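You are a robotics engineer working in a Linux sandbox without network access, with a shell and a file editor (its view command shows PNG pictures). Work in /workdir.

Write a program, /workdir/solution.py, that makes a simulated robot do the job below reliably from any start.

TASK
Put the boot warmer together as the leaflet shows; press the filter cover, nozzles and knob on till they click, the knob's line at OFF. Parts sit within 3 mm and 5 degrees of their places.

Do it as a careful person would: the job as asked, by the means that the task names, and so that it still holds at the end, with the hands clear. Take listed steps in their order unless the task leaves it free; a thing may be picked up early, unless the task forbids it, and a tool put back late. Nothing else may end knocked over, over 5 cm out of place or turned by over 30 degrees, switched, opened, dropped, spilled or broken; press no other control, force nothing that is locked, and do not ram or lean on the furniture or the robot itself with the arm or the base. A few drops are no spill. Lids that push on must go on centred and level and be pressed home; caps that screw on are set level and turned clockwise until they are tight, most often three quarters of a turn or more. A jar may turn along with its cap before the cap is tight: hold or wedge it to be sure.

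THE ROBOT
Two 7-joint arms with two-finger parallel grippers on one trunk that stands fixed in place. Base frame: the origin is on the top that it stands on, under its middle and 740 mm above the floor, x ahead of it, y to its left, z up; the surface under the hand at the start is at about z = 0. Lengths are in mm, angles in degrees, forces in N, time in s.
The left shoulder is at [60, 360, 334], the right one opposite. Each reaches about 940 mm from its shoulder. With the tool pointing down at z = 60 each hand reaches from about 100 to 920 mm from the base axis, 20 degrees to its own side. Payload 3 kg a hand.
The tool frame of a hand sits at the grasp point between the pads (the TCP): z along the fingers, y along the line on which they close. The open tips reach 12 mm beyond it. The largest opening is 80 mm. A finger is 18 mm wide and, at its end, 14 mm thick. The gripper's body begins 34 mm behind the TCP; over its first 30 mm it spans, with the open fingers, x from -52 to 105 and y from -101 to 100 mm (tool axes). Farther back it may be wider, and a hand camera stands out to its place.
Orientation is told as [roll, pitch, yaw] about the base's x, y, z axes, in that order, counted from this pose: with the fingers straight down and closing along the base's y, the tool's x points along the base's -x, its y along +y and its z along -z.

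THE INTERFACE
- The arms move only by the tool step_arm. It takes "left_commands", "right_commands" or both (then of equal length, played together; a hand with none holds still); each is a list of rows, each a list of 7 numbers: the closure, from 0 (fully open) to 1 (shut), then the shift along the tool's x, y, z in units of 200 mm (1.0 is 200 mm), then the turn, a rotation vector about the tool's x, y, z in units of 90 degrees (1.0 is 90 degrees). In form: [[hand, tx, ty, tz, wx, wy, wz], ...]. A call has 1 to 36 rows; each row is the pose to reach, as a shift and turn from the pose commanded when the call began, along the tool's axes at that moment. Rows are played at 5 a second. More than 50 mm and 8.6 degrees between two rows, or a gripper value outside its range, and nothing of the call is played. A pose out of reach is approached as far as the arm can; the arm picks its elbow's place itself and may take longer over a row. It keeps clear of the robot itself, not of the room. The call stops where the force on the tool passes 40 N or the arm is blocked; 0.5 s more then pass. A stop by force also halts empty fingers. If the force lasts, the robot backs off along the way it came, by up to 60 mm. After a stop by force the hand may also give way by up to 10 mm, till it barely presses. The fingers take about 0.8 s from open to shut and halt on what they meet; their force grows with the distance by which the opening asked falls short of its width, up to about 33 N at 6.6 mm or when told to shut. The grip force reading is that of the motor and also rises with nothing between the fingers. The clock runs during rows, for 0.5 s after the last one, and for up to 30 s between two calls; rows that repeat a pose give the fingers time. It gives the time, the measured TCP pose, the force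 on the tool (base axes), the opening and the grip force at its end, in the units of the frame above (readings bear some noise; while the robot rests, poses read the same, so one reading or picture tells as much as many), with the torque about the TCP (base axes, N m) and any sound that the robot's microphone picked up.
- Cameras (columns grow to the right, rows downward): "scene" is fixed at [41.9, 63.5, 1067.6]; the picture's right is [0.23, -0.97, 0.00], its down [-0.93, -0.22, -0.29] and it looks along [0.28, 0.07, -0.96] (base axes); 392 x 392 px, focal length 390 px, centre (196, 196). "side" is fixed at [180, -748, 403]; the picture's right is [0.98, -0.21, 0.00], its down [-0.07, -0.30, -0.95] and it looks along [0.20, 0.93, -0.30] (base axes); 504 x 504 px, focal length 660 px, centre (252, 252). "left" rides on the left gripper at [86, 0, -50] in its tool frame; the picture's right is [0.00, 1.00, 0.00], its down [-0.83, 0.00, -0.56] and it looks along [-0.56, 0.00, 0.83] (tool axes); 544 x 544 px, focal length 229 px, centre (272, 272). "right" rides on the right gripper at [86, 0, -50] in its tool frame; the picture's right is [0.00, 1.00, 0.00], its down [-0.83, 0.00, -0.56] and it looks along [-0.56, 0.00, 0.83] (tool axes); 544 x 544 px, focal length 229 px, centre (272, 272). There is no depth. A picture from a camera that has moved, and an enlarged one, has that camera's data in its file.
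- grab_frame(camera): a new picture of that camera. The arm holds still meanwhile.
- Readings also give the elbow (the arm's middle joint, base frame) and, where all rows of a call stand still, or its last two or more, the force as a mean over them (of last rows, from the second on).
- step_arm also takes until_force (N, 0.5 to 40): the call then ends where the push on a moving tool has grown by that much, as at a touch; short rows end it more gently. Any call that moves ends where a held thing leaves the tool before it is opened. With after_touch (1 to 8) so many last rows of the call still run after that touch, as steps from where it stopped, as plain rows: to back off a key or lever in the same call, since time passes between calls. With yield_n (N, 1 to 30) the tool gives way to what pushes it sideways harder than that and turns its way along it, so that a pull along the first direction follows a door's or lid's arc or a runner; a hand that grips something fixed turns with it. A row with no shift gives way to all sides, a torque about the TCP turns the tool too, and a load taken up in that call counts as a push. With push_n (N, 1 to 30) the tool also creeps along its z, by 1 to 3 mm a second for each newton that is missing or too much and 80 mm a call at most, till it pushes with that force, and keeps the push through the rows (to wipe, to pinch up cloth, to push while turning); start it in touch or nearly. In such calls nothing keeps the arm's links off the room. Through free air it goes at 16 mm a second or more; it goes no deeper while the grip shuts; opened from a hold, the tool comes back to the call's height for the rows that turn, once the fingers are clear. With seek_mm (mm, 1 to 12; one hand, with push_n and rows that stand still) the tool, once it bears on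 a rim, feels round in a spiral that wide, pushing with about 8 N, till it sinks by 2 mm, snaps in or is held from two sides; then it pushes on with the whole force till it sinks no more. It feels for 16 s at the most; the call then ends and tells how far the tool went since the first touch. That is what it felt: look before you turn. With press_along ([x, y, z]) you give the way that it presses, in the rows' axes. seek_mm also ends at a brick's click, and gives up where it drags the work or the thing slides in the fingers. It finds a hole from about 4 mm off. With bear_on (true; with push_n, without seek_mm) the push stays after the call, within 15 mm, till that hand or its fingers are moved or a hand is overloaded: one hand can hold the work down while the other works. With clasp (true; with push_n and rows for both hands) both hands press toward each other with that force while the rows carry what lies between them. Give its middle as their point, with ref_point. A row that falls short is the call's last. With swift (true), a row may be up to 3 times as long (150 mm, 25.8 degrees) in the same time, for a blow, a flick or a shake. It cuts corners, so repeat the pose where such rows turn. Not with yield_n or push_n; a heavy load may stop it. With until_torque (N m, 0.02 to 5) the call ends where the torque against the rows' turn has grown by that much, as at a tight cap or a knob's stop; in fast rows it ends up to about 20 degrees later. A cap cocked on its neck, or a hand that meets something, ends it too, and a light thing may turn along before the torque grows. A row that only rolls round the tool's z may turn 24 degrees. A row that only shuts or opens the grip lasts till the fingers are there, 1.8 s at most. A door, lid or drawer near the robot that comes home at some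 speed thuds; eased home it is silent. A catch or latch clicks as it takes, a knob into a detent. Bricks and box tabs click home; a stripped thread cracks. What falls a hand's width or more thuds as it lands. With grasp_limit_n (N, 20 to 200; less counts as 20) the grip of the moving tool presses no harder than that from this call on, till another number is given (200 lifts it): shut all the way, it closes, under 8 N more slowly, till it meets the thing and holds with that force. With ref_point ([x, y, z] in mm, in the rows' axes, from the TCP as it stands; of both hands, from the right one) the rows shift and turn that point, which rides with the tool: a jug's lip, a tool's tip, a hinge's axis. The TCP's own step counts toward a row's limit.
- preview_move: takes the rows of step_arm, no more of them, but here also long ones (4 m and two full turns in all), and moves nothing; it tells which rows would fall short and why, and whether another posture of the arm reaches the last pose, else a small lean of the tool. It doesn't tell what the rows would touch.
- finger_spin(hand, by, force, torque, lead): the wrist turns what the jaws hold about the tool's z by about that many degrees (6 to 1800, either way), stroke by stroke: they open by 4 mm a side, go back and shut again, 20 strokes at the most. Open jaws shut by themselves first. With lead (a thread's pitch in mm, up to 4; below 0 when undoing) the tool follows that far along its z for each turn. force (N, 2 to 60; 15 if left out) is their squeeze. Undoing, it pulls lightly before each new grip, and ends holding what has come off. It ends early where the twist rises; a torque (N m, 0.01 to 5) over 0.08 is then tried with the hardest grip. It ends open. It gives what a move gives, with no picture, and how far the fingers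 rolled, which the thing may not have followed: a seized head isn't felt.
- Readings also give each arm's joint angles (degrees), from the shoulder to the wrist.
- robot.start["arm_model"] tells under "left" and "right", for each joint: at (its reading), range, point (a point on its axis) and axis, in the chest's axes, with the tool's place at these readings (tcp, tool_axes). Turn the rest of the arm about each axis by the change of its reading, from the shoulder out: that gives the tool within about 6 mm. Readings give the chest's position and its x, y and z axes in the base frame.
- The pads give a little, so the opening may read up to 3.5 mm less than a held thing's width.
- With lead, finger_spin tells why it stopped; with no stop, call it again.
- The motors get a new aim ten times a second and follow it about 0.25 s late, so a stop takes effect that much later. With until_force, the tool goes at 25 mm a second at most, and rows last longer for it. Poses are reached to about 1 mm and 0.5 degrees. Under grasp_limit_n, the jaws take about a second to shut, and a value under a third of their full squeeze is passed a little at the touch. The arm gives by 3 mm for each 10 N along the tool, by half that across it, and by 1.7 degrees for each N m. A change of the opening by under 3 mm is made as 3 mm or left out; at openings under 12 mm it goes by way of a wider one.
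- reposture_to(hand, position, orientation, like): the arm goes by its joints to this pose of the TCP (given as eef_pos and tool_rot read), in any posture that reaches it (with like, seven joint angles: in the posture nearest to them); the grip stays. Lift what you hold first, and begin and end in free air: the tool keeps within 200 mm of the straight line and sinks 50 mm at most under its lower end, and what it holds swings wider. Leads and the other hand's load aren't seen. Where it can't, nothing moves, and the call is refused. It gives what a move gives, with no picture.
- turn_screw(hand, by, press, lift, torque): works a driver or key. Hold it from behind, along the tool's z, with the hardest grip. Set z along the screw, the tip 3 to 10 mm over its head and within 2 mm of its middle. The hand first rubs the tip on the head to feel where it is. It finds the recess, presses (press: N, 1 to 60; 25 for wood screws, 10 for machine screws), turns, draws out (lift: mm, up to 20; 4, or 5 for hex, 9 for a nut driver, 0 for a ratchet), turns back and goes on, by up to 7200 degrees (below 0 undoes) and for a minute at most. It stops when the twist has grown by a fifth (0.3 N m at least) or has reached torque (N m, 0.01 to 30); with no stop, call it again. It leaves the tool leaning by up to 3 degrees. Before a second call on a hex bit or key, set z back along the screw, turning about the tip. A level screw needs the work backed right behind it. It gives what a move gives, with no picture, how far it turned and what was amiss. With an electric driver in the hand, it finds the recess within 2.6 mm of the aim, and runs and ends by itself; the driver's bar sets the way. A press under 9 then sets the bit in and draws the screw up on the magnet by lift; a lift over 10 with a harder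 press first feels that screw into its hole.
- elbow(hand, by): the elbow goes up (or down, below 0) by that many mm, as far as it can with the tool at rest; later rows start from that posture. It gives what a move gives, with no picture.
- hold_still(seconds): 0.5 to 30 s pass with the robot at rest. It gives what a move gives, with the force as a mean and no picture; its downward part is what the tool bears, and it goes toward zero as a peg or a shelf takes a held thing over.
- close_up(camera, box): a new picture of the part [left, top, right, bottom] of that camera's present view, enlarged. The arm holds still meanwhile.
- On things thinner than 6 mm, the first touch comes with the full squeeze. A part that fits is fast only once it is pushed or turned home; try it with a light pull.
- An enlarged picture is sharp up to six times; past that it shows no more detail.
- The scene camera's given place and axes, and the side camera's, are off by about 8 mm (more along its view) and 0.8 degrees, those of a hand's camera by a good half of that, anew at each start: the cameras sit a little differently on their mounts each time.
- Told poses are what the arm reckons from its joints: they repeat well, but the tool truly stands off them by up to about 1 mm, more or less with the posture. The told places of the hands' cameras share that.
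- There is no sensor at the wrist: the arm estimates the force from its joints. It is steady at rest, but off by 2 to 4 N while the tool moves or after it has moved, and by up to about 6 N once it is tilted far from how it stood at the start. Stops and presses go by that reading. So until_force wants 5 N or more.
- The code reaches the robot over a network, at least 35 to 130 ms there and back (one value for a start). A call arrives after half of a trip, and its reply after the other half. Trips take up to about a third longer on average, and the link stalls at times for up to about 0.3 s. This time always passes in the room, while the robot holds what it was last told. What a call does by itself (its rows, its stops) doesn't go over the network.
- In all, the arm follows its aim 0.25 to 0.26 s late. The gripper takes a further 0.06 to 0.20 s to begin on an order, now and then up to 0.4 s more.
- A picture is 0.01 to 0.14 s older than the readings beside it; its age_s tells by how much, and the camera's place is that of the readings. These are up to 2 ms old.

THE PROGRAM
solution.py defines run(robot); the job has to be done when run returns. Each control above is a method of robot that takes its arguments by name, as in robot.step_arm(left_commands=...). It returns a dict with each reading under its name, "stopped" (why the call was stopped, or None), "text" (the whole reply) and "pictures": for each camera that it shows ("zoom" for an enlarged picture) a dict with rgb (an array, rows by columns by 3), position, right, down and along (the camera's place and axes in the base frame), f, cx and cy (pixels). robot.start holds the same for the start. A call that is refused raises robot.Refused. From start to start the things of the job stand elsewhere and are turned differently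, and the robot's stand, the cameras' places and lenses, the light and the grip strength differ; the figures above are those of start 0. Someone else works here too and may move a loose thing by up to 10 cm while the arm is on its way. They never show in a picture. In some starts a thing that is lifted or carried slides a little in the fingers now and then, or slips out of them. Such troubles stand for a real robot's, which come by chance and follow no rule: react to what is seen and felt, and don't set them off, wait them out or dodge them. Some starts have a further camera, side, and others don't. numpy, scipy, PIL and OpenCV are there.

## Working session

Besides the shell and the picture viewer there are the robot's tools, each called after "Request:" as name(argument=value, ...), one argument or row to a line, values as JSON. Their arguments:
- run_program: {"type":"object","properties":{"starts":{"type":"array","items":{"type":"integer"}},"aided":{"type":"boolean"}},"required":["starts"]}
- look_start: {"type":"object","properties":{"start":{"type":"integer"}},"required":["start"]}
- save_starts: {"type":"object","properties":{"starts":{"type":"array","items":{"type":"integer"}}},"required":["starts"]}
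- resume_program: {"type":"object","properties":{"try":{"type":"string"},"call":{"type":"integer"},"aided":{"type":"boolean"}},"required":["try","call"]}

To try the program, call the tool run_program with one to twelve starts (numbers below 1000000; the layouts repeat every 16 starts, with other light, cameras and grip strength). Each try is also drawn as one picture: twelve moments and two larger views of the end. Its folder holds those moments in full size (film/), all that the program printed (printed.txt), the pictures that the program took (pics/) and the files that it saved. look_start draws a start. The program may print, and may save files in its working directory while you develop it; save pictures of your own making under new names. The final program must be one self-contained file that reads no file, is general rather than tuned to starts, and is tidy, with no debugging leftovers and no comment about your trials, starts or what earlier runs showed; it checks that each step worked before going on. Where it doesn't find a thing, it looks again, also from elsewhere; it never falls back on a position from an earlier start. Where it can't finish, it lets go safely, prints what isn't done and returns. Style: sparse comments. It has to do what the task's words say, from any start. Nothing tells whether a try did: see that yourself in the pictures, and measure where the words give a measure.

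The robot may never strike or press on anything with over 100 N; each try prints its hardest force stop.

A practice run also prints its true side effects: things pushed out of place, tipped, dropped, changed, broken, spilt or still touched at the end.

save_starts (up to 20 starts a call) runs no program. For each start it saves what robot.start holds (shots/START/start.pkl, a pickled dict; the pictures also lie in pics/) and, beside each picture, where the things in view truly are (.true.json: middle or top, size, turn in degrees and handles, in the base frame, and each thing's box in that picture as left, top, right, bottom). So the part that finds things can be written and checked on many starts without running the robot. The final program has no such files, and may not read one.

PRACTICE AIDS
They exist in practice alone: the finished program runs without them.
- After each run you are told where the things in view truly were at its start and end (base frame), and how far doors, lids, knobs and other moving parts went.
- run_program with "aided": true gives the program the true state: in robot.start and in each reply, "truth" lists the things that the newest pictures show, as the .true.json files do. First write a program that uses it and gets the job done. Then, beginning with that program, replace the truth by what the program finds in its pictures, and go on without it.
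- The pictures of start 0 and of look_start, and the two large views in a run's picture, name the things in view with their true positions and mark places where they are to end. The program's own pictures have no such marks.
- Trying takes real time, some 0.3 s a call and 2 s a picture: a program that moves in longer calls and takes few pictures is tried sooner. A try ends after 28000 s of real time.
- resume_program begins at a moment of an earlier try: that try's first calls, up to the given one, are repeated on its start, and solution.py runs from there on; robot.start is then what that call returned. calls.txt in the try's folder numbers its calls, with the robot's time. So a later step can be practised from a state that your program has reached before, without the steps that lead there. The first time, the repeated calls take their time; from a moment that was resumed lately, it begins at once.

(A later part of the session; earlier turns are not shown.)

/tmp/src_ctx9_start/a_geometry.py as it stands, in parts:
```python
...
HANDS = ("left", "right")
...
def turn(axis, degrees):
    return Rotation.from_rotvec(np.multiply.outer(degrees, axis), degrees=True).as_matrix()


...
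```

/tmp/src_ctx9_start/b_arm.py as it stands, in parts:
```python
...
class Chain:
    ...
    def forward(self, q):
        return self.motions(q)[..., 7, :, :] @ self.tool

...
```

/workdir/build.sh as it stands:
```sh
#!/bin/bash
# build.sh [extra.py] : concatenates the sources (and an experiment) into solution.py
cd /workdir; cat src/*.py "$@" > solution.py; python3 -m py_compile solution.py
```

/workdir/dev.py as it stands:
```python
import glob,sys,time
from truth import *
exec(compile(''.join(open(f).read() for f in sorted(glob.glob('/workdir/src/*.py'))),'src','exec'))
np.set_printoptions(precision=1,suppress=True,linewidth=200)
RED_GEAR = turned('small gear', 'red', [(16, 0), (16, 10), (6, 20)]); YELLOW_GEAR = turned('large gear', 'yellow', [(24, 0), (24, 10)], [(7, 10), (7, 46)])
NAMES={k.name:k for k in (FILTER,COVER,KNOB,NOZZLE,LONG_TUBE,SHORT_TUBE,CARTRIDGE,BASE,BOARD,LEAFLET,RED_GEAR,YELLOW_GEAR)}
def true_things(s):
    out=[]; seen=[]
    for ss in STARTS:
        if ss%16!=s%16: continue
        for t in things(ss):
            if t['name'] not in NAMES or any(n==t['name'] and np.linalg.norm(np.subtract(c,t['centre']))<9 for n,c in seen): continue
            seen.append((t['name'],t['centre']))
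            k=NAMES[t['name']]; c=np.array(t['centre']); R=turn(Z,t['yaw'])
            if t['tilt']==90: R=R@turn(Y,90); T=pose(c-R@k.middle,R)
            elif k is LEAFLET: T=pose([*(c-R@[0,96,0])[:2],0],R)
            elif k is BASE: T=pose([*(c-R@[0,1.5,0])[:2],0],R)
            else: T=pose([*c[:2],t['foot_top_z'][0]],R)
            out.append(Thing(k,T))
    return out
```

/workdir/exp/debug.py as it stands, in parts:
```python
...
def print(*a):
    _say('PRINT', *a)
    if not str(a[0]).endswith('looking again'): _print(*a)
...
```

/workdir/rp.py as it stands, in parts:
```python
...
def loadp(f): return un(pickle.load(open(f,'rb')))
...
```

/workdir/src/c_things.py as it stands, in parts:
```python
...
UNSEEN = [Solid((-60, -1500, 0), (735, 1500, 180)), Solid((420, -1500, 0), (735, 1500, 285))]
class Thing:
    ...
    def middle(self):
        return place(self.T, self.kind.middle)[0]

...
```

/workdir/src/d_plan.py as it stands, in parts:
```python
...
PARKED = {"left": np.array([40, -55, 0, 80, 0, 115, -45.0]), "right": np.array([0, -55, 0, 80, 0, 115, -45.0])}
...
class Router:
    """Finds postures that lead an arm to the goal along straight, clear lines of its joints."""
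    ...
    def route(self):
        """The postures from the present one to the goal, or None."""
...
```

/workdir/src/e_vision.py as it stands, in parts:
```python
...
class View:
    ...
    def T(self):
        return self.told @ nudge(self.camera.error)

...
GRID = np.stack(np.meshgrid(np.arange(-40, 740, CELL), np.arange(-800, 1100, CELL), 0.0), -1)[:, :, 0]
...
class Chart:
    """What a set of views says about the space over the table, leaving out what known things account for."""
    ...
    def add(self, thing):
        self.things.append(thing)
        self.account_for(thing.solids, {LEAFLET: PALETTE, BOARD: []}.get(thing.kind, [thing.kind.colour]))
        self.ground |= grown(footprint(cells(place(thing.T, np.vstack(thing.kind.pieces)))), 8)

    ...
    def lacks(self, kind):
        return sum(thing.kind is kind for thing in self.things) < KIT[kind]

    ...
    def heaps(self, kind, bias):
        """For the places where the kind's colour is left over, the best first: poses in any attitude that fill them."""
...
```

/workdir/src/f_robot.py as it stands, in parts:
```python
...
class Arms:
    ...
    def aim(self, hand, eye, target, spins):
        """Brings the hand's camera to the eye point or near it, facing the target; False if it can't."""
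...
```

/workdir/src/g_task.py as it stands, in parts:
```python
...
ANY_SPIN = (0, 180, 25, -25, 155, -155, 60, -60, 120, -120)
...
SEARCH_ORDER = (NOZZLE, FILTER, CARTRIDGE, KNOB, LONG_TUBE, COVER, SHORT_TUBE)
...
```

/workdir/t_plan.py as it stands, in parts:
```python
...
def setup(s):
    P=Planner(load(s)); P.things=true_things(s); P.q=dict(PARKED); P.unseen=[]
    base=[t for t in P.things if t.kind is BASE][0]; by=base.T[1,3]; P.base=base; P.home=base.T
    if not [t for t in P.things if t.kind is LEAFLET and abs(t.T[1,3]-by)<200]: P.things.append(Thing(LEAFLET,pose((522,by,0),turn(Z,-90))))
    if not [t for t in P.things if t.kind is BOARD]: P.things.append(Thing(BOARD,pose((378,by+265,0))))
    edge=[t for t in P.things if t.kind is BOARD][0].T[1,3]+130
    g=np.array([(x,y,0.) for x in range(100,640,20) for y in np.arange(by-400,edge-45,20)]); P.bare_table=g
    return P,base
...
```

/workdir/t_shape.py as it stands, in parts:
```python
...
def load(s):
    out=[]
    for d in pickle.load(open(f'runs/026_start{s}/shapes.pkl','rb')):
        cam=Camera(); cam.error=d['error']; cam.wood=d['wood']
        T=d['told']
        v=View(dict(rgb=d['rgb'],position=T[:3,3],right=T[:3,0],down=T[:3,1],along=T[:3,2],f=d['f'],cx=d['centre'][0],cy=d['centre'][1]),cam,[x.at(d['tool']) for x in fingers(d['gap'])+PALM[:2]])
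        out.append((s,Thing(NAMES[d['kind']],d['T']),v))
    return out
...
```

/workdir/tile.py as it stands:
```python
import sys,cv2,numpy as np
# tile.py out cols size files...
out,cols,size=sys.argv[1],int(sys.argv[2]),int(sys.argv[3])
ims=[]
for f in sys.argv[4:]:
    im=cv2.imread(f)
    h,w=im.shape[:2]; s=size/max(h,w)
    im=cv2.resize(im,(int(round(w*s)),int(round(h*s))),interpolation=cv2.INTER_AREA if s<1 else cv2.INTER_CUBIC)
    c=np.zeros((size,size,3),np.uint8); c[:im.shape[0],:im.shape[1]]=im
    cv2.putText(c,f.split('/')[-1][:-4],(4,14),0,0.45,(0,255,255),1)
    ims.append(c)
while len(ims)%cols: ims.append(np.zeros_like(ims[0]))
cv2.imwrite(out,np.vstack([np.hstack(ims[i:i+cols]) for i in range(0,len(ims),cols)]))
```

```bash
cd /workdir; for s in 0 3 6 14; do echo "=== $s"; grep -E "DROP|INSPECT|STOCK|TROUBLE|^==|confirm" runs/039_start$s/debug.txt | cut -c1-260 | head -70; done
```

```text
=== 0
  confirm timer knob [282.1 -69.1  10. ] 1.64 True
STOCK #57 base(361,135,43) leaf(592,116,132) boar(378,380,8) nozz(429,-97,21) nozz(355,-102,21) nozz(339,-199,21) nozz(460,-220,21) filt(169,231,12) cart(233,304,21) cart(275,391,21) knob(282,-69,10) long(380,481,80) long(214,473,80) cove(187,94,14) shor(467,4
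DROP filter cover [282.4  97.3 204.9]
DROP timer knob [500.  -60.  111.2]
DROP air filter [436.   99.6 192.5]
  INSPECT #189 air filter [445.3  74.4  76. ] -> [445.5  75.2  73.8] tilt 0 share 0.77 3 views True
  INSPECT #211 timer knob [466.  -55.9  14.7] -> [466.5 -55.4  10. ] tilt 0 share 0.85 3 views True
  INSPECT #240 filter cover [654.  319.5  26.6] -> [643.7 320.5  27.1] tilt 63 share 0.34 3 views True
  INSPECT #265 filter cover [172.2 123.7  28.2] -> [171.3 125.   14.9] tilt 179 share 0.91 3 views True
TROUBLE #269 no clear way for the right arm
=== 3
  confirm timer knob [291.  -90.2  10. ] 1.8 True
STOCK #60 base(327,132,43) leaf(593,115,132) boar(379,380,8) nozz(363,-141,21) nozz(375,-246,21) nozz(217,-211,21) nozz(476,-140,21) filt(158,114,12) cart(456,255,21) cart(166,452,21) knob(291,-90,10) long(255,335,80) long(181,377,80) cove(164,-29,14) shor(132
DROP filter cover [399.2  29.3 175. ]
  INSPECT #185 long tube [256.1 335.1  99.1] -> [254.4 337.3  80. ] tilt 0 share 0.48 3 views True
  INSPECT #208 long tube [ 235.2 -523.7   31.6] -> [ 231.  -535.5   38.8] tilt 90 share 0.24 3 views True
  INSPECT #224 long tube [ 356.6 -538.8   74.7] -> [ 338.7 -541.    78.1] tilt 48 share 0.13 3 views True
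TROUBLE #224 no clear way for the right arm
=== 6
  confirm timer knob [207.1  84.4  10. ] 1.76 True
STOCK #73 base(349,397,43) leaf(592,417,132) boar(325,672,8) nozz(226,182,21) nozz(376,177,21) nozz(339,54,21) nozz(537,110,21) filt(102,578,12) cart(210,701,21) cart(196,593,21) knob(207,84,10) long(485,453,80) long(198,416,80) cove(124,221,14) shor(406,648,5
DROP filter cover [283.5 422.4 199.1]
DROP charcoal cartridge [460.  240.  145.2]
DROP nozzle [460.   80.  117.6]
  INSPECT #228 nozzle [491.2 125.7  24.8] -> [490.4 125.2  18.1] tilt 180 share 0.74 3 views True
  INSPECT #246 charcoal cartridge [478.2 284.   10.8] -> [474.4 285.2  10.5] tilt 86 share 0.76 3 views False
  INSPECT #265 filter cover [140.9 481.4  26. ] -> [140.7 486.5  14.8] tilt 180 share 0.97 3 views True
  INSPECT #283 short tube [-25.5 552.3  76.3] -> [  2.3 495.9 128.5] tilt 151 share 0.07 3 views False
  INSPECT #304 short tube [663.1 212.4  32.6] -> [661.8 216.8  19.3] tilt 65 share 0.15 3 views True
  INSPECT #326 short tube [439.7 764.1  41. ] -> [439.3 765.2  51.5] tilt 0 share 0.69 3 views True
  confirm charcoal cartridge [468.  284.5  21. ] 1.03 True
STOCK #331 base(349,397,43) leaf(592,417,132) boar(325,672,8) nozz(376,177,21) nozz(339,54,21) nozz(543,111,21) filt(103,578,12) cart(196,593,21) knob(207,84,10) long(485,453,80) long(198,416,80) shor(406,648,50) nozz~(490,125,18) cove~(141,486,15) shor(439,76
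== #331 air filter air filter [102.8 577.9  12. ] FIT left tilt 30 z 26 cost 14 6 s
== #361 filter cover filter cover [140.7 486.5  14.8] ASIDE [180. 680.   0.] tip 96 left tilt -135 z 7 cost 22 3 s
  INSPECT #463 charcoal cartridge [477.6 283.9  13.4] -> [474.3 285.3  10.5] tilt 88 share 0.77 3 views False
  INSPECT #480 filter cover [161.9 692.3  36.6] -> [163.4 695.5  29.5] tilt 90 share 0.81 3 views True
  confirm charcoal cartridge [467.8 284.4  21. ] 1.01 True
STOCK #484 base(349,397,43) leaf(592,417,132) boar(325,672,8) nozz(376,177,21) nozz(339,54,21) nozz(543,111,21) cart(196,593,21) knob(207,84,10) long(485,453,80) long(198,417,80) shor(406,648,50) nozz~(492,125,18) shor(439,765,52) cove~(163,696,29) cart(468,28
== #484 filter cover filter cover [163.4 695.5  29.5] ASIDE [200. 760.   0.] tip 29 left tilt 90 z 18 cost 13 3 s
  INSPECT #584 charcoal cartridge [478.2 284.9  11.3] -> [474.3 285.2  10.4] tilt 87 share 0.73 3 views False
  INSPECT #601 filter cover [204.4 759.9  20.6] -> [206.7 758.6  14. ] tilt 0 share 0.64 3 views True
  confirm charcoal cartridge [468.1 284.3  21. ] 1.04 True
STOCK #605 base(349,397,43) leaf(592,417,132) boar(325,672,8) nozz(376,177,21) nozz(339,54,21) nozz(544,111,21) cart(196,593,21) knob(207,84,10) long(485,453,80) long(198,417,80) shor(406,648,50) nozz~(492,125,18) shor(439,765,52) cove(207,759,14) cart(468,284
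== #605 filter cover filter cover [206.7 758.6  14. ] FIT left tilt 30 z 28 cost 12 7 s
== #632 charcoal cartridge charcoal cartridge [196.2 592.8  21. ] FIT left tilt 30 z 35 cost 16 6 s
== #656 charcoal cartridge charcoal cartridge [468.1 284.3  21. ] FIT right tilt 15 z 44 cost 15 1 s
TROUBLE #670 no hold on the charcoal cartridge
  INSPECT #754 charcoal cartridge [478.6 285.1   9.3] -> [474.6 285.2  10.2] tilt 88 share 0.74 3 views False
  confirm charcoal cartridge [478.4 295.3  21. ] 0.93 True
STOCK #762 base(349,397,43) leaf(592,417,132) boar(325,672,8) nozz(376,177,21) nozz(339,54,21) nozz(544,111,21) knob(207,84,10) long(485,453,80) long(198,417,80) shor(406,648,50) nozz~(492,125,18) shor(439,765,52) cart(478,295,21)
== #762 charcoal cartridge charcoal cartridge [478.4 295.3  21. ] FIT right tilt 7.5 z 44 cost 15 1 s
TROUBLE #776 no hold on the charcoal cartridge
  INSPECT #860 charcoal cartridge [475.1 285.1  12.1] -> [476.1 284.8  10.3] tilt 80 share 0.71 3 views False
  confirm charcoal cartridge [468.1 284.3  21. ] 0.95 True
STOCK #868 base(349,397,43) leaf(592,416,132) boar(325,672,8) nozz(376,177,21) nozz(339,54,21) nozz(544,111,21) knob(207,84,10) long(485,453,80) long(198,416,80) shor(406,648,50) nozz~(492,125,18) shor(440,765,52) cart(468,284,21)
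== #868 charcoal cartridge charcoal cartridge [468.1 284.3  21. ] FIT left tilt 15 z 44 cost 18 1 s
TROUBLE #876 no hold on the charcoal cartridge
  INSPECT #957 charcoal cartridge [477.3 285.3  11.8] -> [474.5 285.1  10.3] tilt 87 share 0.77 3 views False
  INSPECT #974 short tube [404.6 646.   39. ] -> [405.9 648.5  51.3] tilt 0 share 0.67 3 views True
  confirm charcoal cartridge [478.6 295.4  21. ] 0.92 True
STOCK #984 base(349,397,43) leaf(592,416,132) boar(325,672,8) nozz(376,177,21) nozz(339,54,21) nozz(543,111,21) knob(207,84,10) long(485,452,80) long(198,416,80) nozz~(492,125,18) shor(439,765,52) shor(406,649,51) cart(479,295,21)
== #984 charcoal cartridge charcoal cartridge [478.6 295.4  21. ] ASIDE [520.  20.   0.] tip 0 left tilt 0 z 44 cost 9 1 s
TROUBLE #993 no hold on the charcoal cartridge
  INSPECT #1073 charcoal cartridge [478.  284.4   9.7] -> [475.9 283.4   9. ] tilt 90 share 0.7 3 views False
  confirm charcoal cartridge [468.  284.5  21. ] 0.95 True
STOCK #1081 base(349,397,43) leaf(592,416,132) boar(325,672,8) nozz(376,177,21) nozz(339,54,21) nozz(543,111,21) knob(207,84,10) long(485,452,80) long(198,416,80) nozz~(491,125,18) shor(439,765,52) shor(406,647,51) cart(468,284,21)
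== #1081 charcoal cartridge charcoal cartridge [468.  284.5  21. ] FIT right tilt 15 z 28 cost 24 1 s
TROUBLE #1116 the charcoal cartridge does not sit in its place
TROUBLE #1185 no clear way for the left arm
TROUBLE #1251 no clear way for the left arm
=== 14
  confirm timer knob [ 325.  -150.5   10. ] 1.74 True
STOCK #62 base(399,107,43) leaf(593,116,132) boar(379,380,8) nozz(292,-224,21) nozz(553,-204,21) nozz(468,-127,21) nozz(196,-77,21) filt(190,170,12) cart(481,346,21) cart(195,96,21) knob(325,-150,10) long(467,471,80) long(232,411,80) cove(178,27,14) shor(178,2
DROP filter cover [452.9 194.4 177. ]
DROP air filter [354.3 246.6 151.6]
  INSPECT #179 air filter [368.1 296.7  22.8] -> [367.8 297.4  23.6] tilt 87 share 0.99 3 views True
  INSPECT #203 long tube [233.4 410.4  89.5] -> [234.4 411.1  81.1] tilt 0 share 0.92 3 views True
  INSPECT #219 filter cover [654.1 -91.2  30. ] -> [652.9 -93.2  25.7] tilt 60 share 0.36 3 views True
  INSPECT #248 filter cover [655.5 319.1  30.2] -> [653.9 322.6  30.7] tilt 64 share 0.32 3 views True
  INSPECT #266 filter cover [497.4 165.2  46. ] -> [509.  159.1  42.2] tilt 118 share 0.35 3 views True
  confirm filter cover [679.8 -65.9  14. ] 0.97 False
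  confirm filter cover [676.1 299.1  14. ] 0.79 False
  confirm filter cover [632.  -65.7  14. ] 0.55 False
STOCK #291 base(399,107,43) leaf(593,116,132) boar(378,383,8) nozz(292,-224,21) nozz(553,-204,21) nozz(468,-128,21) nozz(196,-77,21) cart(481,346,21) cart(194,97,21) knob(325,-151,10) long(467,471,80) shor(178,288,50) shor(291,488,50) filt~(368,297,24) long(23
== #291 air filter socket [434.8 -30.1  73. ] ASIDE [456.8 -68.2  60. ] tip 0 right tilt 0 z 17 cost 5 3 s
== #303 air filter socket [450.6 113.5  73. ] ASIDE [458.3 111.4  60. ] tip 0 right tilt 0 z 17 cost 5 4 s
== #315 air filter air filter [367.8 297.4  23.6] ASIDE [ 400. -240.    0.] tip 40 right tilt 90 z 12 cost 28 1 s
  INSPECT #409 air filter [ 413.  -247.1   16.6] -> [ 413.  -246.2   12. ] tilt 0 share 1.0 3 views True
  INSPECT #431 filter cover [665.2 -95.4  28.6] -> [ 681.2 -102.5   36. ] tilt 61 share 0.36 3 views True
  INSPECT #453 filter cover [512.6 152.3  43.7] -> [521.2 147.4  48.4] tilt 90 share 0.31 3 views True
  INSPECT #474 filter cover [ 551.4 -421.4   27.6] -> [ 548.3 -418.8   29.5] tilt 90 share 0.31 3 views True
  INSPECT #496 short tube [670.2 -98.1  34.9] -> [666.9 -88.5  16. ] tilt 90 share 0.28 3 views True
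  INSPECT #518 short tube [512.3 152.8  48.8] -> [511.9 152.3  46.5] tilt 29 share 0.22 3 views True
  INSPECT #539 short tube [ 537.3 -456.5   17.9] -> [ 541.9 -463.8   16. ] tilt 90 share 0.3 3 views True
  confirm filter cover [691.1 -69.9  14. ] 0.88 False
  confirm filter cover [692.3 294.2  14. ] 0.8 False
  confirm filter cover [ 551.5 -432.6   14. ] 0.6 False
  confirm filter cover [646.3 -69.1  14. ] 0.57 False
  confirm short tube [291.3 488.3  50. ] 1.0 True
STOCK #579 base(417,66,43) leaf(609,113,132) boar(378,384,8) nozz(292,-224,21) nozz(553,-204,21) nozz(468,-127,21) nozz(195,-77,21) cart(481,346,21) cart(195,96,21) knob(325,-151,10) long(467,471,80) shor(178,288,50) long(233,411,81) filt(413,-246,12) shor(291
== #579 air filter air filter [ 413.  -246.2   12. ] FIT left tilt 0 z 28 cost 7 4 s
TROUBLE #607 no filter cover can be found and reached
  INSPECT #684 filter cover [666.5 -94.8  28.2] -> [659.4 -95.5  24.6] tilt 61 share 0.37 3 views True
  INSPECT #706 filter cover [515.5 150.   43.9] -> [522.6 147.3  47.2] tilt 90 share 0.33 3 views True
  INSPECT #728 filter cover [ 553.4 -423.2   30.7] -> [ 548.8 -418.7   29.5] tilt 90 share 0.24 3 views True
  confirm filter cover [689.6 -70.1  14. ] 0.9 False
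  confirm filter cover [693.6 295.3  14. ] 0.65 False
  confirm filter cover [646.9 -68.9  14. ] 0.51 False
  confirm filter cover [ 687.9 -432.9   14. ] 0.42 False
STOCK #760 base(417,66,43) leaf(609,113,132) boar(378,384,8) nozz(292,-224,21) nozz(553,-204,21) nozz(468,-127,21) nozz(196,-78,21) cart(482,346,21) cart(195,96,21) knob(325,-151,10) long(467,471,80) shor(178,288,50) long(233,411,81) shor(290,488,50)
TROUBLE #760 no filter cover can be found and reached
  INSPECT #839 filter cover [664.  -93.9  25.3] -> [656.9 -96.7  26. ] tilt 60 share 0.39 3 views True
  INSPECT #861 filter cover [514.  155.7  42.1] -> [522.5 147.3  47.2] tilt 90 share 0.35 3 views True
  INSPECT #883 filter cover [ 549.8 -422.    26.2] -> [ 541.7 -419.1   29.5] tilt 90 share 0.3 3 views True
  INSPECT #903 short tube [513.9 154.7  37.5] -> [517.3 154.5  50. ] tilt 0 share 0.26 3 views True
  INSPECT #920 short tube [670.  -97.7  33.8] -> [667.  -89.2  16. ] tilt 90 share 0.24 3 views True
  INSPECT #935 short tube [ 537.4 -466.8   14.4] -> [ 542.3 -464.8   16. ] tilt 90 share 0.31 3 views True
  confirm filter cover [690.8 -70.1  14. ] 0.87 False
  confirm filter cover [692.3 294.5  14. ] 0.71 False
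  confirm filter cover [ 551.4 -432.6   14. ] 0.61 False
  confirm filter cover [645.  -68.9  14. ] 0.51 False
  confirm short tube [291.3 488.1  50. ] 1.0 True
STOCK #974 base(417,66,43) leaf(609,113,132) boar(378,384,8) nozz(292,-224,21) nozz(553,-203,21) nozz(468,-127,21) nozz(196,-77,21) cart(482,346,21) cart(194,97,21) knob(325,-151,10) long(467,471,80) shor(178,288,50) long(233,412,81) shor(291,488,50)
TROUBLE #974 no filter cover can be found and reached
  INSPECT #1051 filter cover [665.3 -95.9  30.8] -> [659.1 -97.7  26.9] tilt 60 share 0.37 3 views True
  INSPECT #1073 filter cover [514.4 157.5  45.5] -> [522.5 147.9  47.4] tilt 90 share 0.33 3 views True
  INSPECT #1095 filter cover [ 550.6 -423.5   28.1] -> [ 541.7 -419.4   29.5] tilt 90 share 0.31 3 views True
  confirm filter cover [691.2 -69.8  14. ] 0.88 False
  confirm filter cover [692.7 295.5  14. ] 0.66 False
  confirm filter cover [ 551.6 -432.5   14. ] 0.6 False
  confirm filter cover [644.  -69.1  14. ] 0.53 False
STOCK #1125 base(417,66,43) leaf(609,113,132) boar(378,384,8) nozz(292,-224,21) nozz(553,-203,21) nozz(468,-127,21) nozz(196,-77,21) cart(482,346,21) cart(195,97,21) knob(325,-151,10) long(467,471,80) shor(178,288,50) long(233,411,81) shor(290,488,50)
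TROUBLE #1125 no filter cover can be found and reached
  INSPECT #1208 filter cover [669.3 -93.3  26. ] -> [656.7 -97.6  27.7] tilt 60 share 0.4 3 views True
  INSPECT #1225 filter cover [ 551.4 -422.5   27.4] -> [ 556.2 -432.5   13.9] tilt 157 share 0.3 3 views True
  INSPECT #1246 filter cover [515.2 152.   42.8] -> [521.  147.6  48.3] tilt 90 share 0.34 3 views True
  confirm filter cover [688.8 -69.5  14. ] 0.84 False
  confirm filter cover [692.7 295.3  14. ] 0.66 False
  confirm filter cover [ 551.5 -432.6   14. ] 0.57 False
  confirm filter cover [644.9 -68.9  14. ] 0.55 False
STOCK #1276 base(417,66,43) leaf(609,113,132) boar(378,384,8) nozz(292,-224,21) nozz(553,-203,21) nozz(468,-127,21) nozz(196,-77,21) cart(482,346,21) cart(195,97,21) knob(325,-151,10) long(467,471,80) shor(178,288,50) long(233,412,81) shor(290,488,50)
```

```bash
cd /workdir && sed -n '255,275p' runs/039_start0/calls.txt | cut -c1-250; tail -5 runs/039_start0/debug.txt | cut -c1-200; echo; sed -n '215,232p' runs/039_start3/calls.txt | cut -c1-250; tail -3 runs/039_start3/debug.txt; grep -B3 -A3 "TROUBLE #1185" runs/039_start6/debug.txt | cut -c1-200; ls runs/039_start14 | grep inspect | head
```

```text
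255 392.7 s reposture_to
256 394.2 s reposture_to
257 395.7 s reposture_to
258 397.3 s reposture_to
259 398.1 s reposture_to
260 399.2 s hold_still
261 399.2 s close_up
262 400.9 s reposture_to
263 402.5 s reposture_to
264 403.6 s hold_still
265 403.6 s close_up
266 408.7 s reposture_to
267 411.0 s reposture_to
268 412.6 s reposture_to
269 414.1 s reposture_to
    @211 knob_line timer knob -> [466.5 -55.4   0. ] by [0. 0. 0.] [   0.     0.  -140.3] 1.0
  INSPECT #240 filter cover [654.  319.5  26.6] -> [643.7 320.5  27.1] tilt 63 share 0.34 3 views True
  INSPECT #265 filter cover [172.2 123.7  28.2] -> [171.3 125.   14.9] tilt 179 share 0.91 3 views True
TROUBLE #269 no clear way for the right arm
PRINT stopped: no clear way for the right arm

215 313.1 s close_up
216 315.0 s reposture_to
217 316.8 s reposture_to
218 318.4 s reposture_to
219 319.4 s hold_still
220 319.5 s close_up
221 321.7 s reposture_to
222 323.8 s reposture_to
223 324.9 s hold_still
224 324.9 s close_up
225 356.4 s reposture_to
226 357.9 s reposture_to
227 359.3 s reposture_to
228 360.8 s reposture_to
229 362.3 s reposture_to
  INSPECT #224 long tube [ 356.6 -538.8   74.7] -> [ 338.7 -541.    78.1] tilt 48 share 0.13 3 views True
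TROUBLE #224 no clear way for the right arm
PRINT stopped: no clear way for the right arm
    stays charcoal cartridge [0.3 0.  4.5] [0.24, 49.0] in hand 7.2
TROUBLE #1116 the charcoal cartridge does not sit in its place
PRINT the charcoal cartridge does not sit in its place; looking again
TROUBLE #1185 no clear way for the left arm
PRINT no clear way for the left arm; looking again
TROUBLE #1251 no clear way for the left arm
PRINT stopped: no clear way for the left arm
v1051_inspect.jpg
v1073_inspect.jpg
v1095_inspect.jpg
v1208_inspect.jpg
v1225_inspect.jpg
v1246_inspect.jpg
v1354_inspect.jpg
v1372_inspect.jpg
v1389_inspect.jpg
v1505_inspect.jpg
```

```bash
cd /workdir && cat > exp/probe.py <<'E'


def run(robot):
    start = dict(robot.start)
    print(start.keys())
    for h in HANDS: print(h, start[h + '_joint angles'], start[h + '_eef_pos'], start[h + '_tool_rot'])
E
./build.sh exp/probe.py
```

```text
(no output)
```

Request:
resume_program(
  try="039_start0",
  call=269,
)

```text
start 0: the program ran to its end; ended at 414 s after 0 calls; force stops 0; side effects: none; picture: runs/040_start0/film.png
truly, at the start (base frame, mm): warmer base middle [362.0, 135.0, 43.0], turned -88.0 degrees; long tube middle [215.0, 473.0, 80.0], turned -73.0 degrees; long tube middle [380.0, 480.0, 80.0], turned -34.0 degrees; short tube middle [467.0, 420.0, 50.0], turned -5.0 degrees; short tube middle [485.0, 74.0, 50.0], turned 74.0 degrees; charcoal cartridge middle [233.0, 304.0, 21.0], turned 122.0 degrees; charcoal cartridge middle [275.0, 390.0, 21.0], turned -83.0 degrees; air filter middle [169.0, 231.0, 12.0], turned 66.0 degrees; nozzle middle [355.0, -102.0, 21.0], turned 13.0 degrees; nozzle middle [339.0, -199.0, 21.0], turned 8.0 degrees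; nozzle middle [429.0, -97.0, 21.0], turned -107.0 degrees; nozzle middle [460.0, -220.0, 21.0], turned 50.0 degrees; filter cover middle [188.0, 94.0, 14.0], turned 146.0 degrees; timer knob middle [282.0, -69.0, 10.0], turned -32.0 degrees; leaflet middle [617.0, 115.0, 133.0], turned -90.0 degrees; peg board middle [378.0, 380.0, 18.0], turned -90.0 degrees
truly, at the end (base frame, mm): warmer base middle [362.0, 135.0, 43.0], turned -88.0 degrees; long tube middle [215.0, 473.0, 80.0], turned -73.0 degrees; long tube middle [380.0, 480.0, 80.0], turned -34.0 degrees; short tube middle [467.0, 420.0, 50.0], turned -5.0 degrees; short tube middle [485.0, 74.0, 50.0], turned 74.0 degrees; charcoal cartridge middle [233.0, 304.0, 21.0], turned 122.0 degrees; charcoal cartridge middle [275.0, 390.0, 21.0], turned -83.0 degrees; air filter middle [446.0, 75.0, 74.0], turned 57.0 degrees; nozzle middle [355.0, -102.0, 21.0], turned 13.0 degrees; nozzle middle [339.0, -199.0, 21.0], turned 8.0 degrees; nozzle middle [429.0, -97.0, 21.0], turned -107.0 degrees; nozzle middle [460.0, -220.0, 21.0], turned 50.0 degrees; filter cover middle [172.0, 125.0, 14.0], turned 152.0 degrees; timer knob middle [467.0, -56.0, 10.0], turned -62.0 degrees
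dict_keys(['stopped', 'text', 'clock', 'left_eef_pos', 'left_tool_rot', 'left_ft_force', 'left_torque', 'left_finger_gap', 'left_gripper_force', 'left_joint angles', 'left_elbow', 'right_eef_pos', 'right_tool_rot', 'right_ft_force', 'right_torque', 'right_finger_gap', 'right_gripper_force', 'right_joint angles', 'right_elbow', 'chest position', 'chest axes', 'pictures', 'arm_model'])
left [39.8, -55.0, -0.1, 80.1, 0.2, 114.9, -45.1] [119.0, 311.2, 863.6] [30.7, -27.1, -92.6]
right [0.1, -54.9, 0.1, 80.0, -0.2, 115.0, -45.1] [137.5, -359.7, 863.5] [-30.8, -26.8, 52.7]
```

View /workdir/runs/039_start14/v266_inspect.jpg

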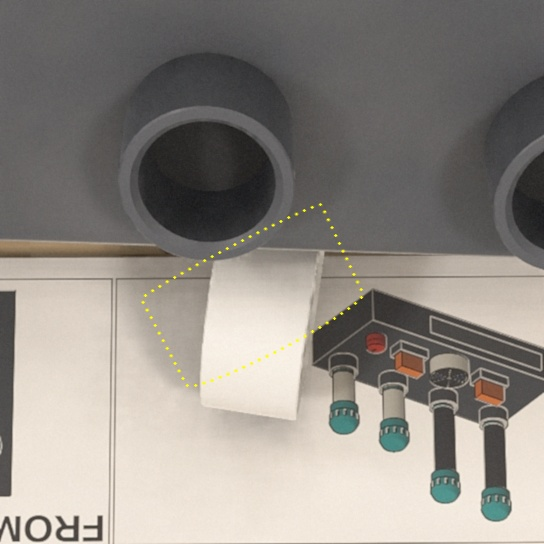

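```bash
cd /workdir && export OMP_NUM_THREADS=1; cat > /tmp/x.py <<'E'
import sys; sys.path.insert(0,'/workdir')
from t_plan import *
class Fake:
    start=load(0)
P,base=setup(0); arms=Arms(Fake); arms.plan=P; P.unseen=list(UNSEEN)
rng=np.random.default_rng(1); res=[]
def travel(hand,q):
    t0=time.time(); r=Router(P,hand,q,80); ok=r.route() is not None
    res.append(ok)
    if not ok or time.time()-t0>5: print(hand,ok,'%.0f s'%(time.time()-t0),q.round(),P.chains[hand].forward(q)[:3,3].round(),r.end_room,flush=True)
arms.travel=travel; arms.park=lambda h:None; arms.call=lambda *a,**k:None
for n in range(150):
    m=np.array([rng.uniform(50,680),rng.uniform(-500,600),20]); eye=m*(1,1,0)+turn(Z,rng.choice([180,60,300,120,240,0]))@(240,0,370)
    for hand in sorted(HANDS, key=lambda h: abs(np.linalg.norm(m - P.chains[h].shoulder) - 450)):
        if arms.aim(hand,eye,m,ANY_SPIN): break
print(len(res),np.mean(res))
E
timeout 550 python3 /tmp/x.py
```

```text
144 1.0
```

```bash
cd /workdir && export OMP_NUM_THREADS=1; ls runs/039_start0/*.pkl runs/039_start3/*.pkl| grep -v "/v"; cat > /tmp/x.py <<'E'
import sys; sys.path.insert(0,'/workdir')
from rp import *
class Fake:
    start=load(0)
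run=sys.argv[1]
views,known=loadp(sorted(glob.glob(run+'/stock*.pkl'))[-1])
_,_,_,things=loadp(sorted(glob.glob(run+'/ins*.pkl'))[-1])
arms=Arms(Fake); P=arms.plan; P.unseen=list(UNSEEN); P.q=dict(PARKED); P.things=things
print([(t.kind.name,t.middle.round()) for t in things])
chart=Chart(views,P.fixtures)
for t in things: chart.add(t)
away=np.linalg.norm(GRID-known[0].T[:3,3],axis=-1); bias=-np.maximum(away-350,0)/700
def travel(hand,q):
    t0=time.time(); r=Router(P,hand,q,80); ok=r.route() is not None
    if not ok or time.time()-t0>5: print(hand,ok,'%.0f s'%(time.time()-t0),q.round(),P.chains[hand].forward(q)[:3,3].round(),r.end_room,flush=True)
arms.travel=travel; arms.park=lambda h:None; arms.call=lambda *a,**k:None
for kind in SEARCH_ORDER:
  if chart.lacks(kind):
    for g in chart.heaps(kind,bias)[:3]:
        m=Thing(kind,g[0]).middle; print(kind.name,m)
        for az in [180,60,300,120,240,0]:
            eye=m*(1,1,0)+turn(Z,az)@(240,0,370)
            for hand in sorted(HANDS, key=lambda h: abs(np.linalg.norm(m - P.chains[h].shoulder) - 450)):
                if arms.aim(hand,eye,m,ANY_SPIN): break
E
timeout 250 python3 /tmp/x.py runs/039_start0 & timeout 250 python3 /tmp/x.py runs/039_start3 > /tmp/b.txt; wait; cat /tmp/b.txt
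```

```text
runs/039_start0/ins189.pkl
runs/039_start0/ins211.pkl
runs/039_start0/ins240.pkl
runs/039_start0/ins265.pkl
runs/039_start0/stock053.pkl
runs/039_start0/stock167.pkl
runs/039_start3/ins185.pkl
runs/039_start3/ins208.pkl
runs/039_start3/ins224.pkl
runs/039_start3/stock056.pkl
runs/039_start3/stock152.pkl
[('warmer base', array([361., 135.,  43.])), ('leaflet', array([592., 116., 132.])), ('peg board', array([378., 379.,   8.])), ('nozzle', array([429., -96.,  21.])), ('nozzle', array([ 355., -102.,   21.])), ('nozzle', array([ 339., -199.,   21.])), ('nozzle', array([ 460., -220.,   21.])), ('charcoal cartridge', array([233., 304.,  21.])), ('charcoal cartridge', array([276., 390.,  21.])), ('long tube', array([380., 481.,  80.])), ('long tube', array([214., 474.,  80.])), ('short tube', array([467., 420.,  50.])), ('air filter', array([446.,  75.,  74.])), ('timer knob', array([467., -55.,  10.]))]
filter cover [652.4 319.7  25.9]
filter cover [171.5 124.6  25.8]
filter cover [655.4 -89.5  27.8]
short tube [-10.3 114.3 114.4]
short tube [664.8 317.7  31.9]
short tube [661.  -90.7  33.3]
[('warmer base', array([327., 132.,  43.])), ('leaflet', array([593., 115., 132.])), ('peg board', array([379., 380.,   8.])), ('nozzle', array([ 363., -141.,   21.])), ('nozzle', array([ 375., -246.,   21.])), ('nozzle', array([ 217., -211.,   21.])), ('nozzle', array([ 477., -140.,   21.])), ('air filter', array([157., 114.,  12.])), ('charcoal cartridge', array([456., 255.,  21.])), ('charcoal cartridge', array([166., 452.,  21.])), ('timer knob', array([291., -91.,  10.])), ('long tube', array([181., 377.,  80.])), ('short tube', array([132., 211.,  50.])), ('short tube', array([342., 490.,  50.]))]
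long tube [255.  334.8  92.3]
long tube [ 233.9 -524.6   31.3]
long tube [ 356.6 -538.8   74.7]
filter cover [485.6   1.   22.9]
filter cover [655.5 321.6  29.2]
```

```bash
cd /workdir && export OMP_NUM_THREADS=1; cat > /tmp/x.py <<'E'
import sys; sys.path.insert(0,'/workdir')
from t_plan import *
class Fake:
    start=load(0)
P,base=setup(0); arms=Arms(Fake); arms.plan=P; P.unseen=list(UNSEEN)
rng=np.random.default_rng(int(sys.argv[1])); res=[]
def travel(hand,q):
    t0=time.time(); r=Router(P,hand,q,80); ok=r.route() is not None
    res.append(ok)
    if not ok or time.time()-t0>5: print(hand,m.round(),eye.round(),ok,'%.0f s'%(time.time()-t0),q.round(),P.chains[hand].forward(q)[:3,3].round(),r.end_room,flush=True)
arms.travel=travel; arms.park=lambda h:None; arms.call=lambda *a,**k:None
for n in range(100):
    m=np.array([[-10,114,114],[485,1,23],[665,318,30]][n%3])+rng.normal(0,10,3); eye=m*(1,1,0)+turn(Z,rng.choice([180,60,300,120,240,0]))@(240,0,370)
    for hand in sorted(HANDS, key=lambda h: abs(np.linalg.norm(m - P.chains[h].shoulder) - 450)):
        if arms.aim(hand,eye,m,ANY_SPIN): break
print(len(res),np.mean(res))
E
timeout 400 python3 /tmp/x.py 1 & timeout 400 python3 /tmp/x.py 2 > /tmp/b.txt; wait; cat /tmp/b.txt
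```

```text
right [-13. 127. 124.] [-133.  -81.  370.] False 29 s [160.  36. -30.  89. -28. 102. -26.] [-240.  115.  276.] [18. 18.]
left [ -1. 121. 108.] [-241.  121.  370.] True 8 s [139.   7.  20. 125. -27. 105. -34.] [-234.  142.  272.] [18. 18.]
right [ -6. 105.  99.] [-246.  105.  370.] False 28 s [161.  43. -37.  80. -19. 106. -34.] [-241.  127.  273.] [18. 13.]
right [-20. 114. 100.] [-260.  114.  370.] False 38 s [160.  39. -29.  85. -26. 103. -47.] [-258.  115.  270.] [18. 18.]
right [ -9. 111. 128.] [-249.  111.  370.] True 27 s [160.  45. -35.  79. -21. 108. -35.] [-238.  132.  273.] [18.  12.1]
right [-14. 113. 100.] [-254.  113.  370.] False 33 s [160.  38. -30.  87. -26. 102. -47.] [-251.  114.  270.] [18. 15.]
91 0.9560439560439561
right [ -4.  94. 117.] [-244.   94.  370.] False 33 s [160.  40. -33.  83. -22. 107. -32.] [-236.  115.  273.] [18.  13.1]
right [-15. 142. 135.] [-255.  142.  370.] False 33 s [160.  44. -34.  80. -26. 104. -51.] [-245.  143.  271.] [18. 18.]
right [-11. 100. 118.] [-251.  100.  370.] False 22 s [160.  42. -34.  81. -21. 108. -33.] [-242.  121.  273.] [18.  14.3]
88 0.9659090909090909
```

```bash
cd /workdir && python3 tile.py /tmp/t.png 3 500 runs/039_start0/v240_inspect.jpg runs/039_start14/v219_inspect.jpg runs/039_start14/v474_inspect.jpg runs/039_start3/v185_inspect.jpg runs/039_start6/v246_inspect.jpg runs/039_start6/v228_inspect.jpg
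```

```text
(no output)
```

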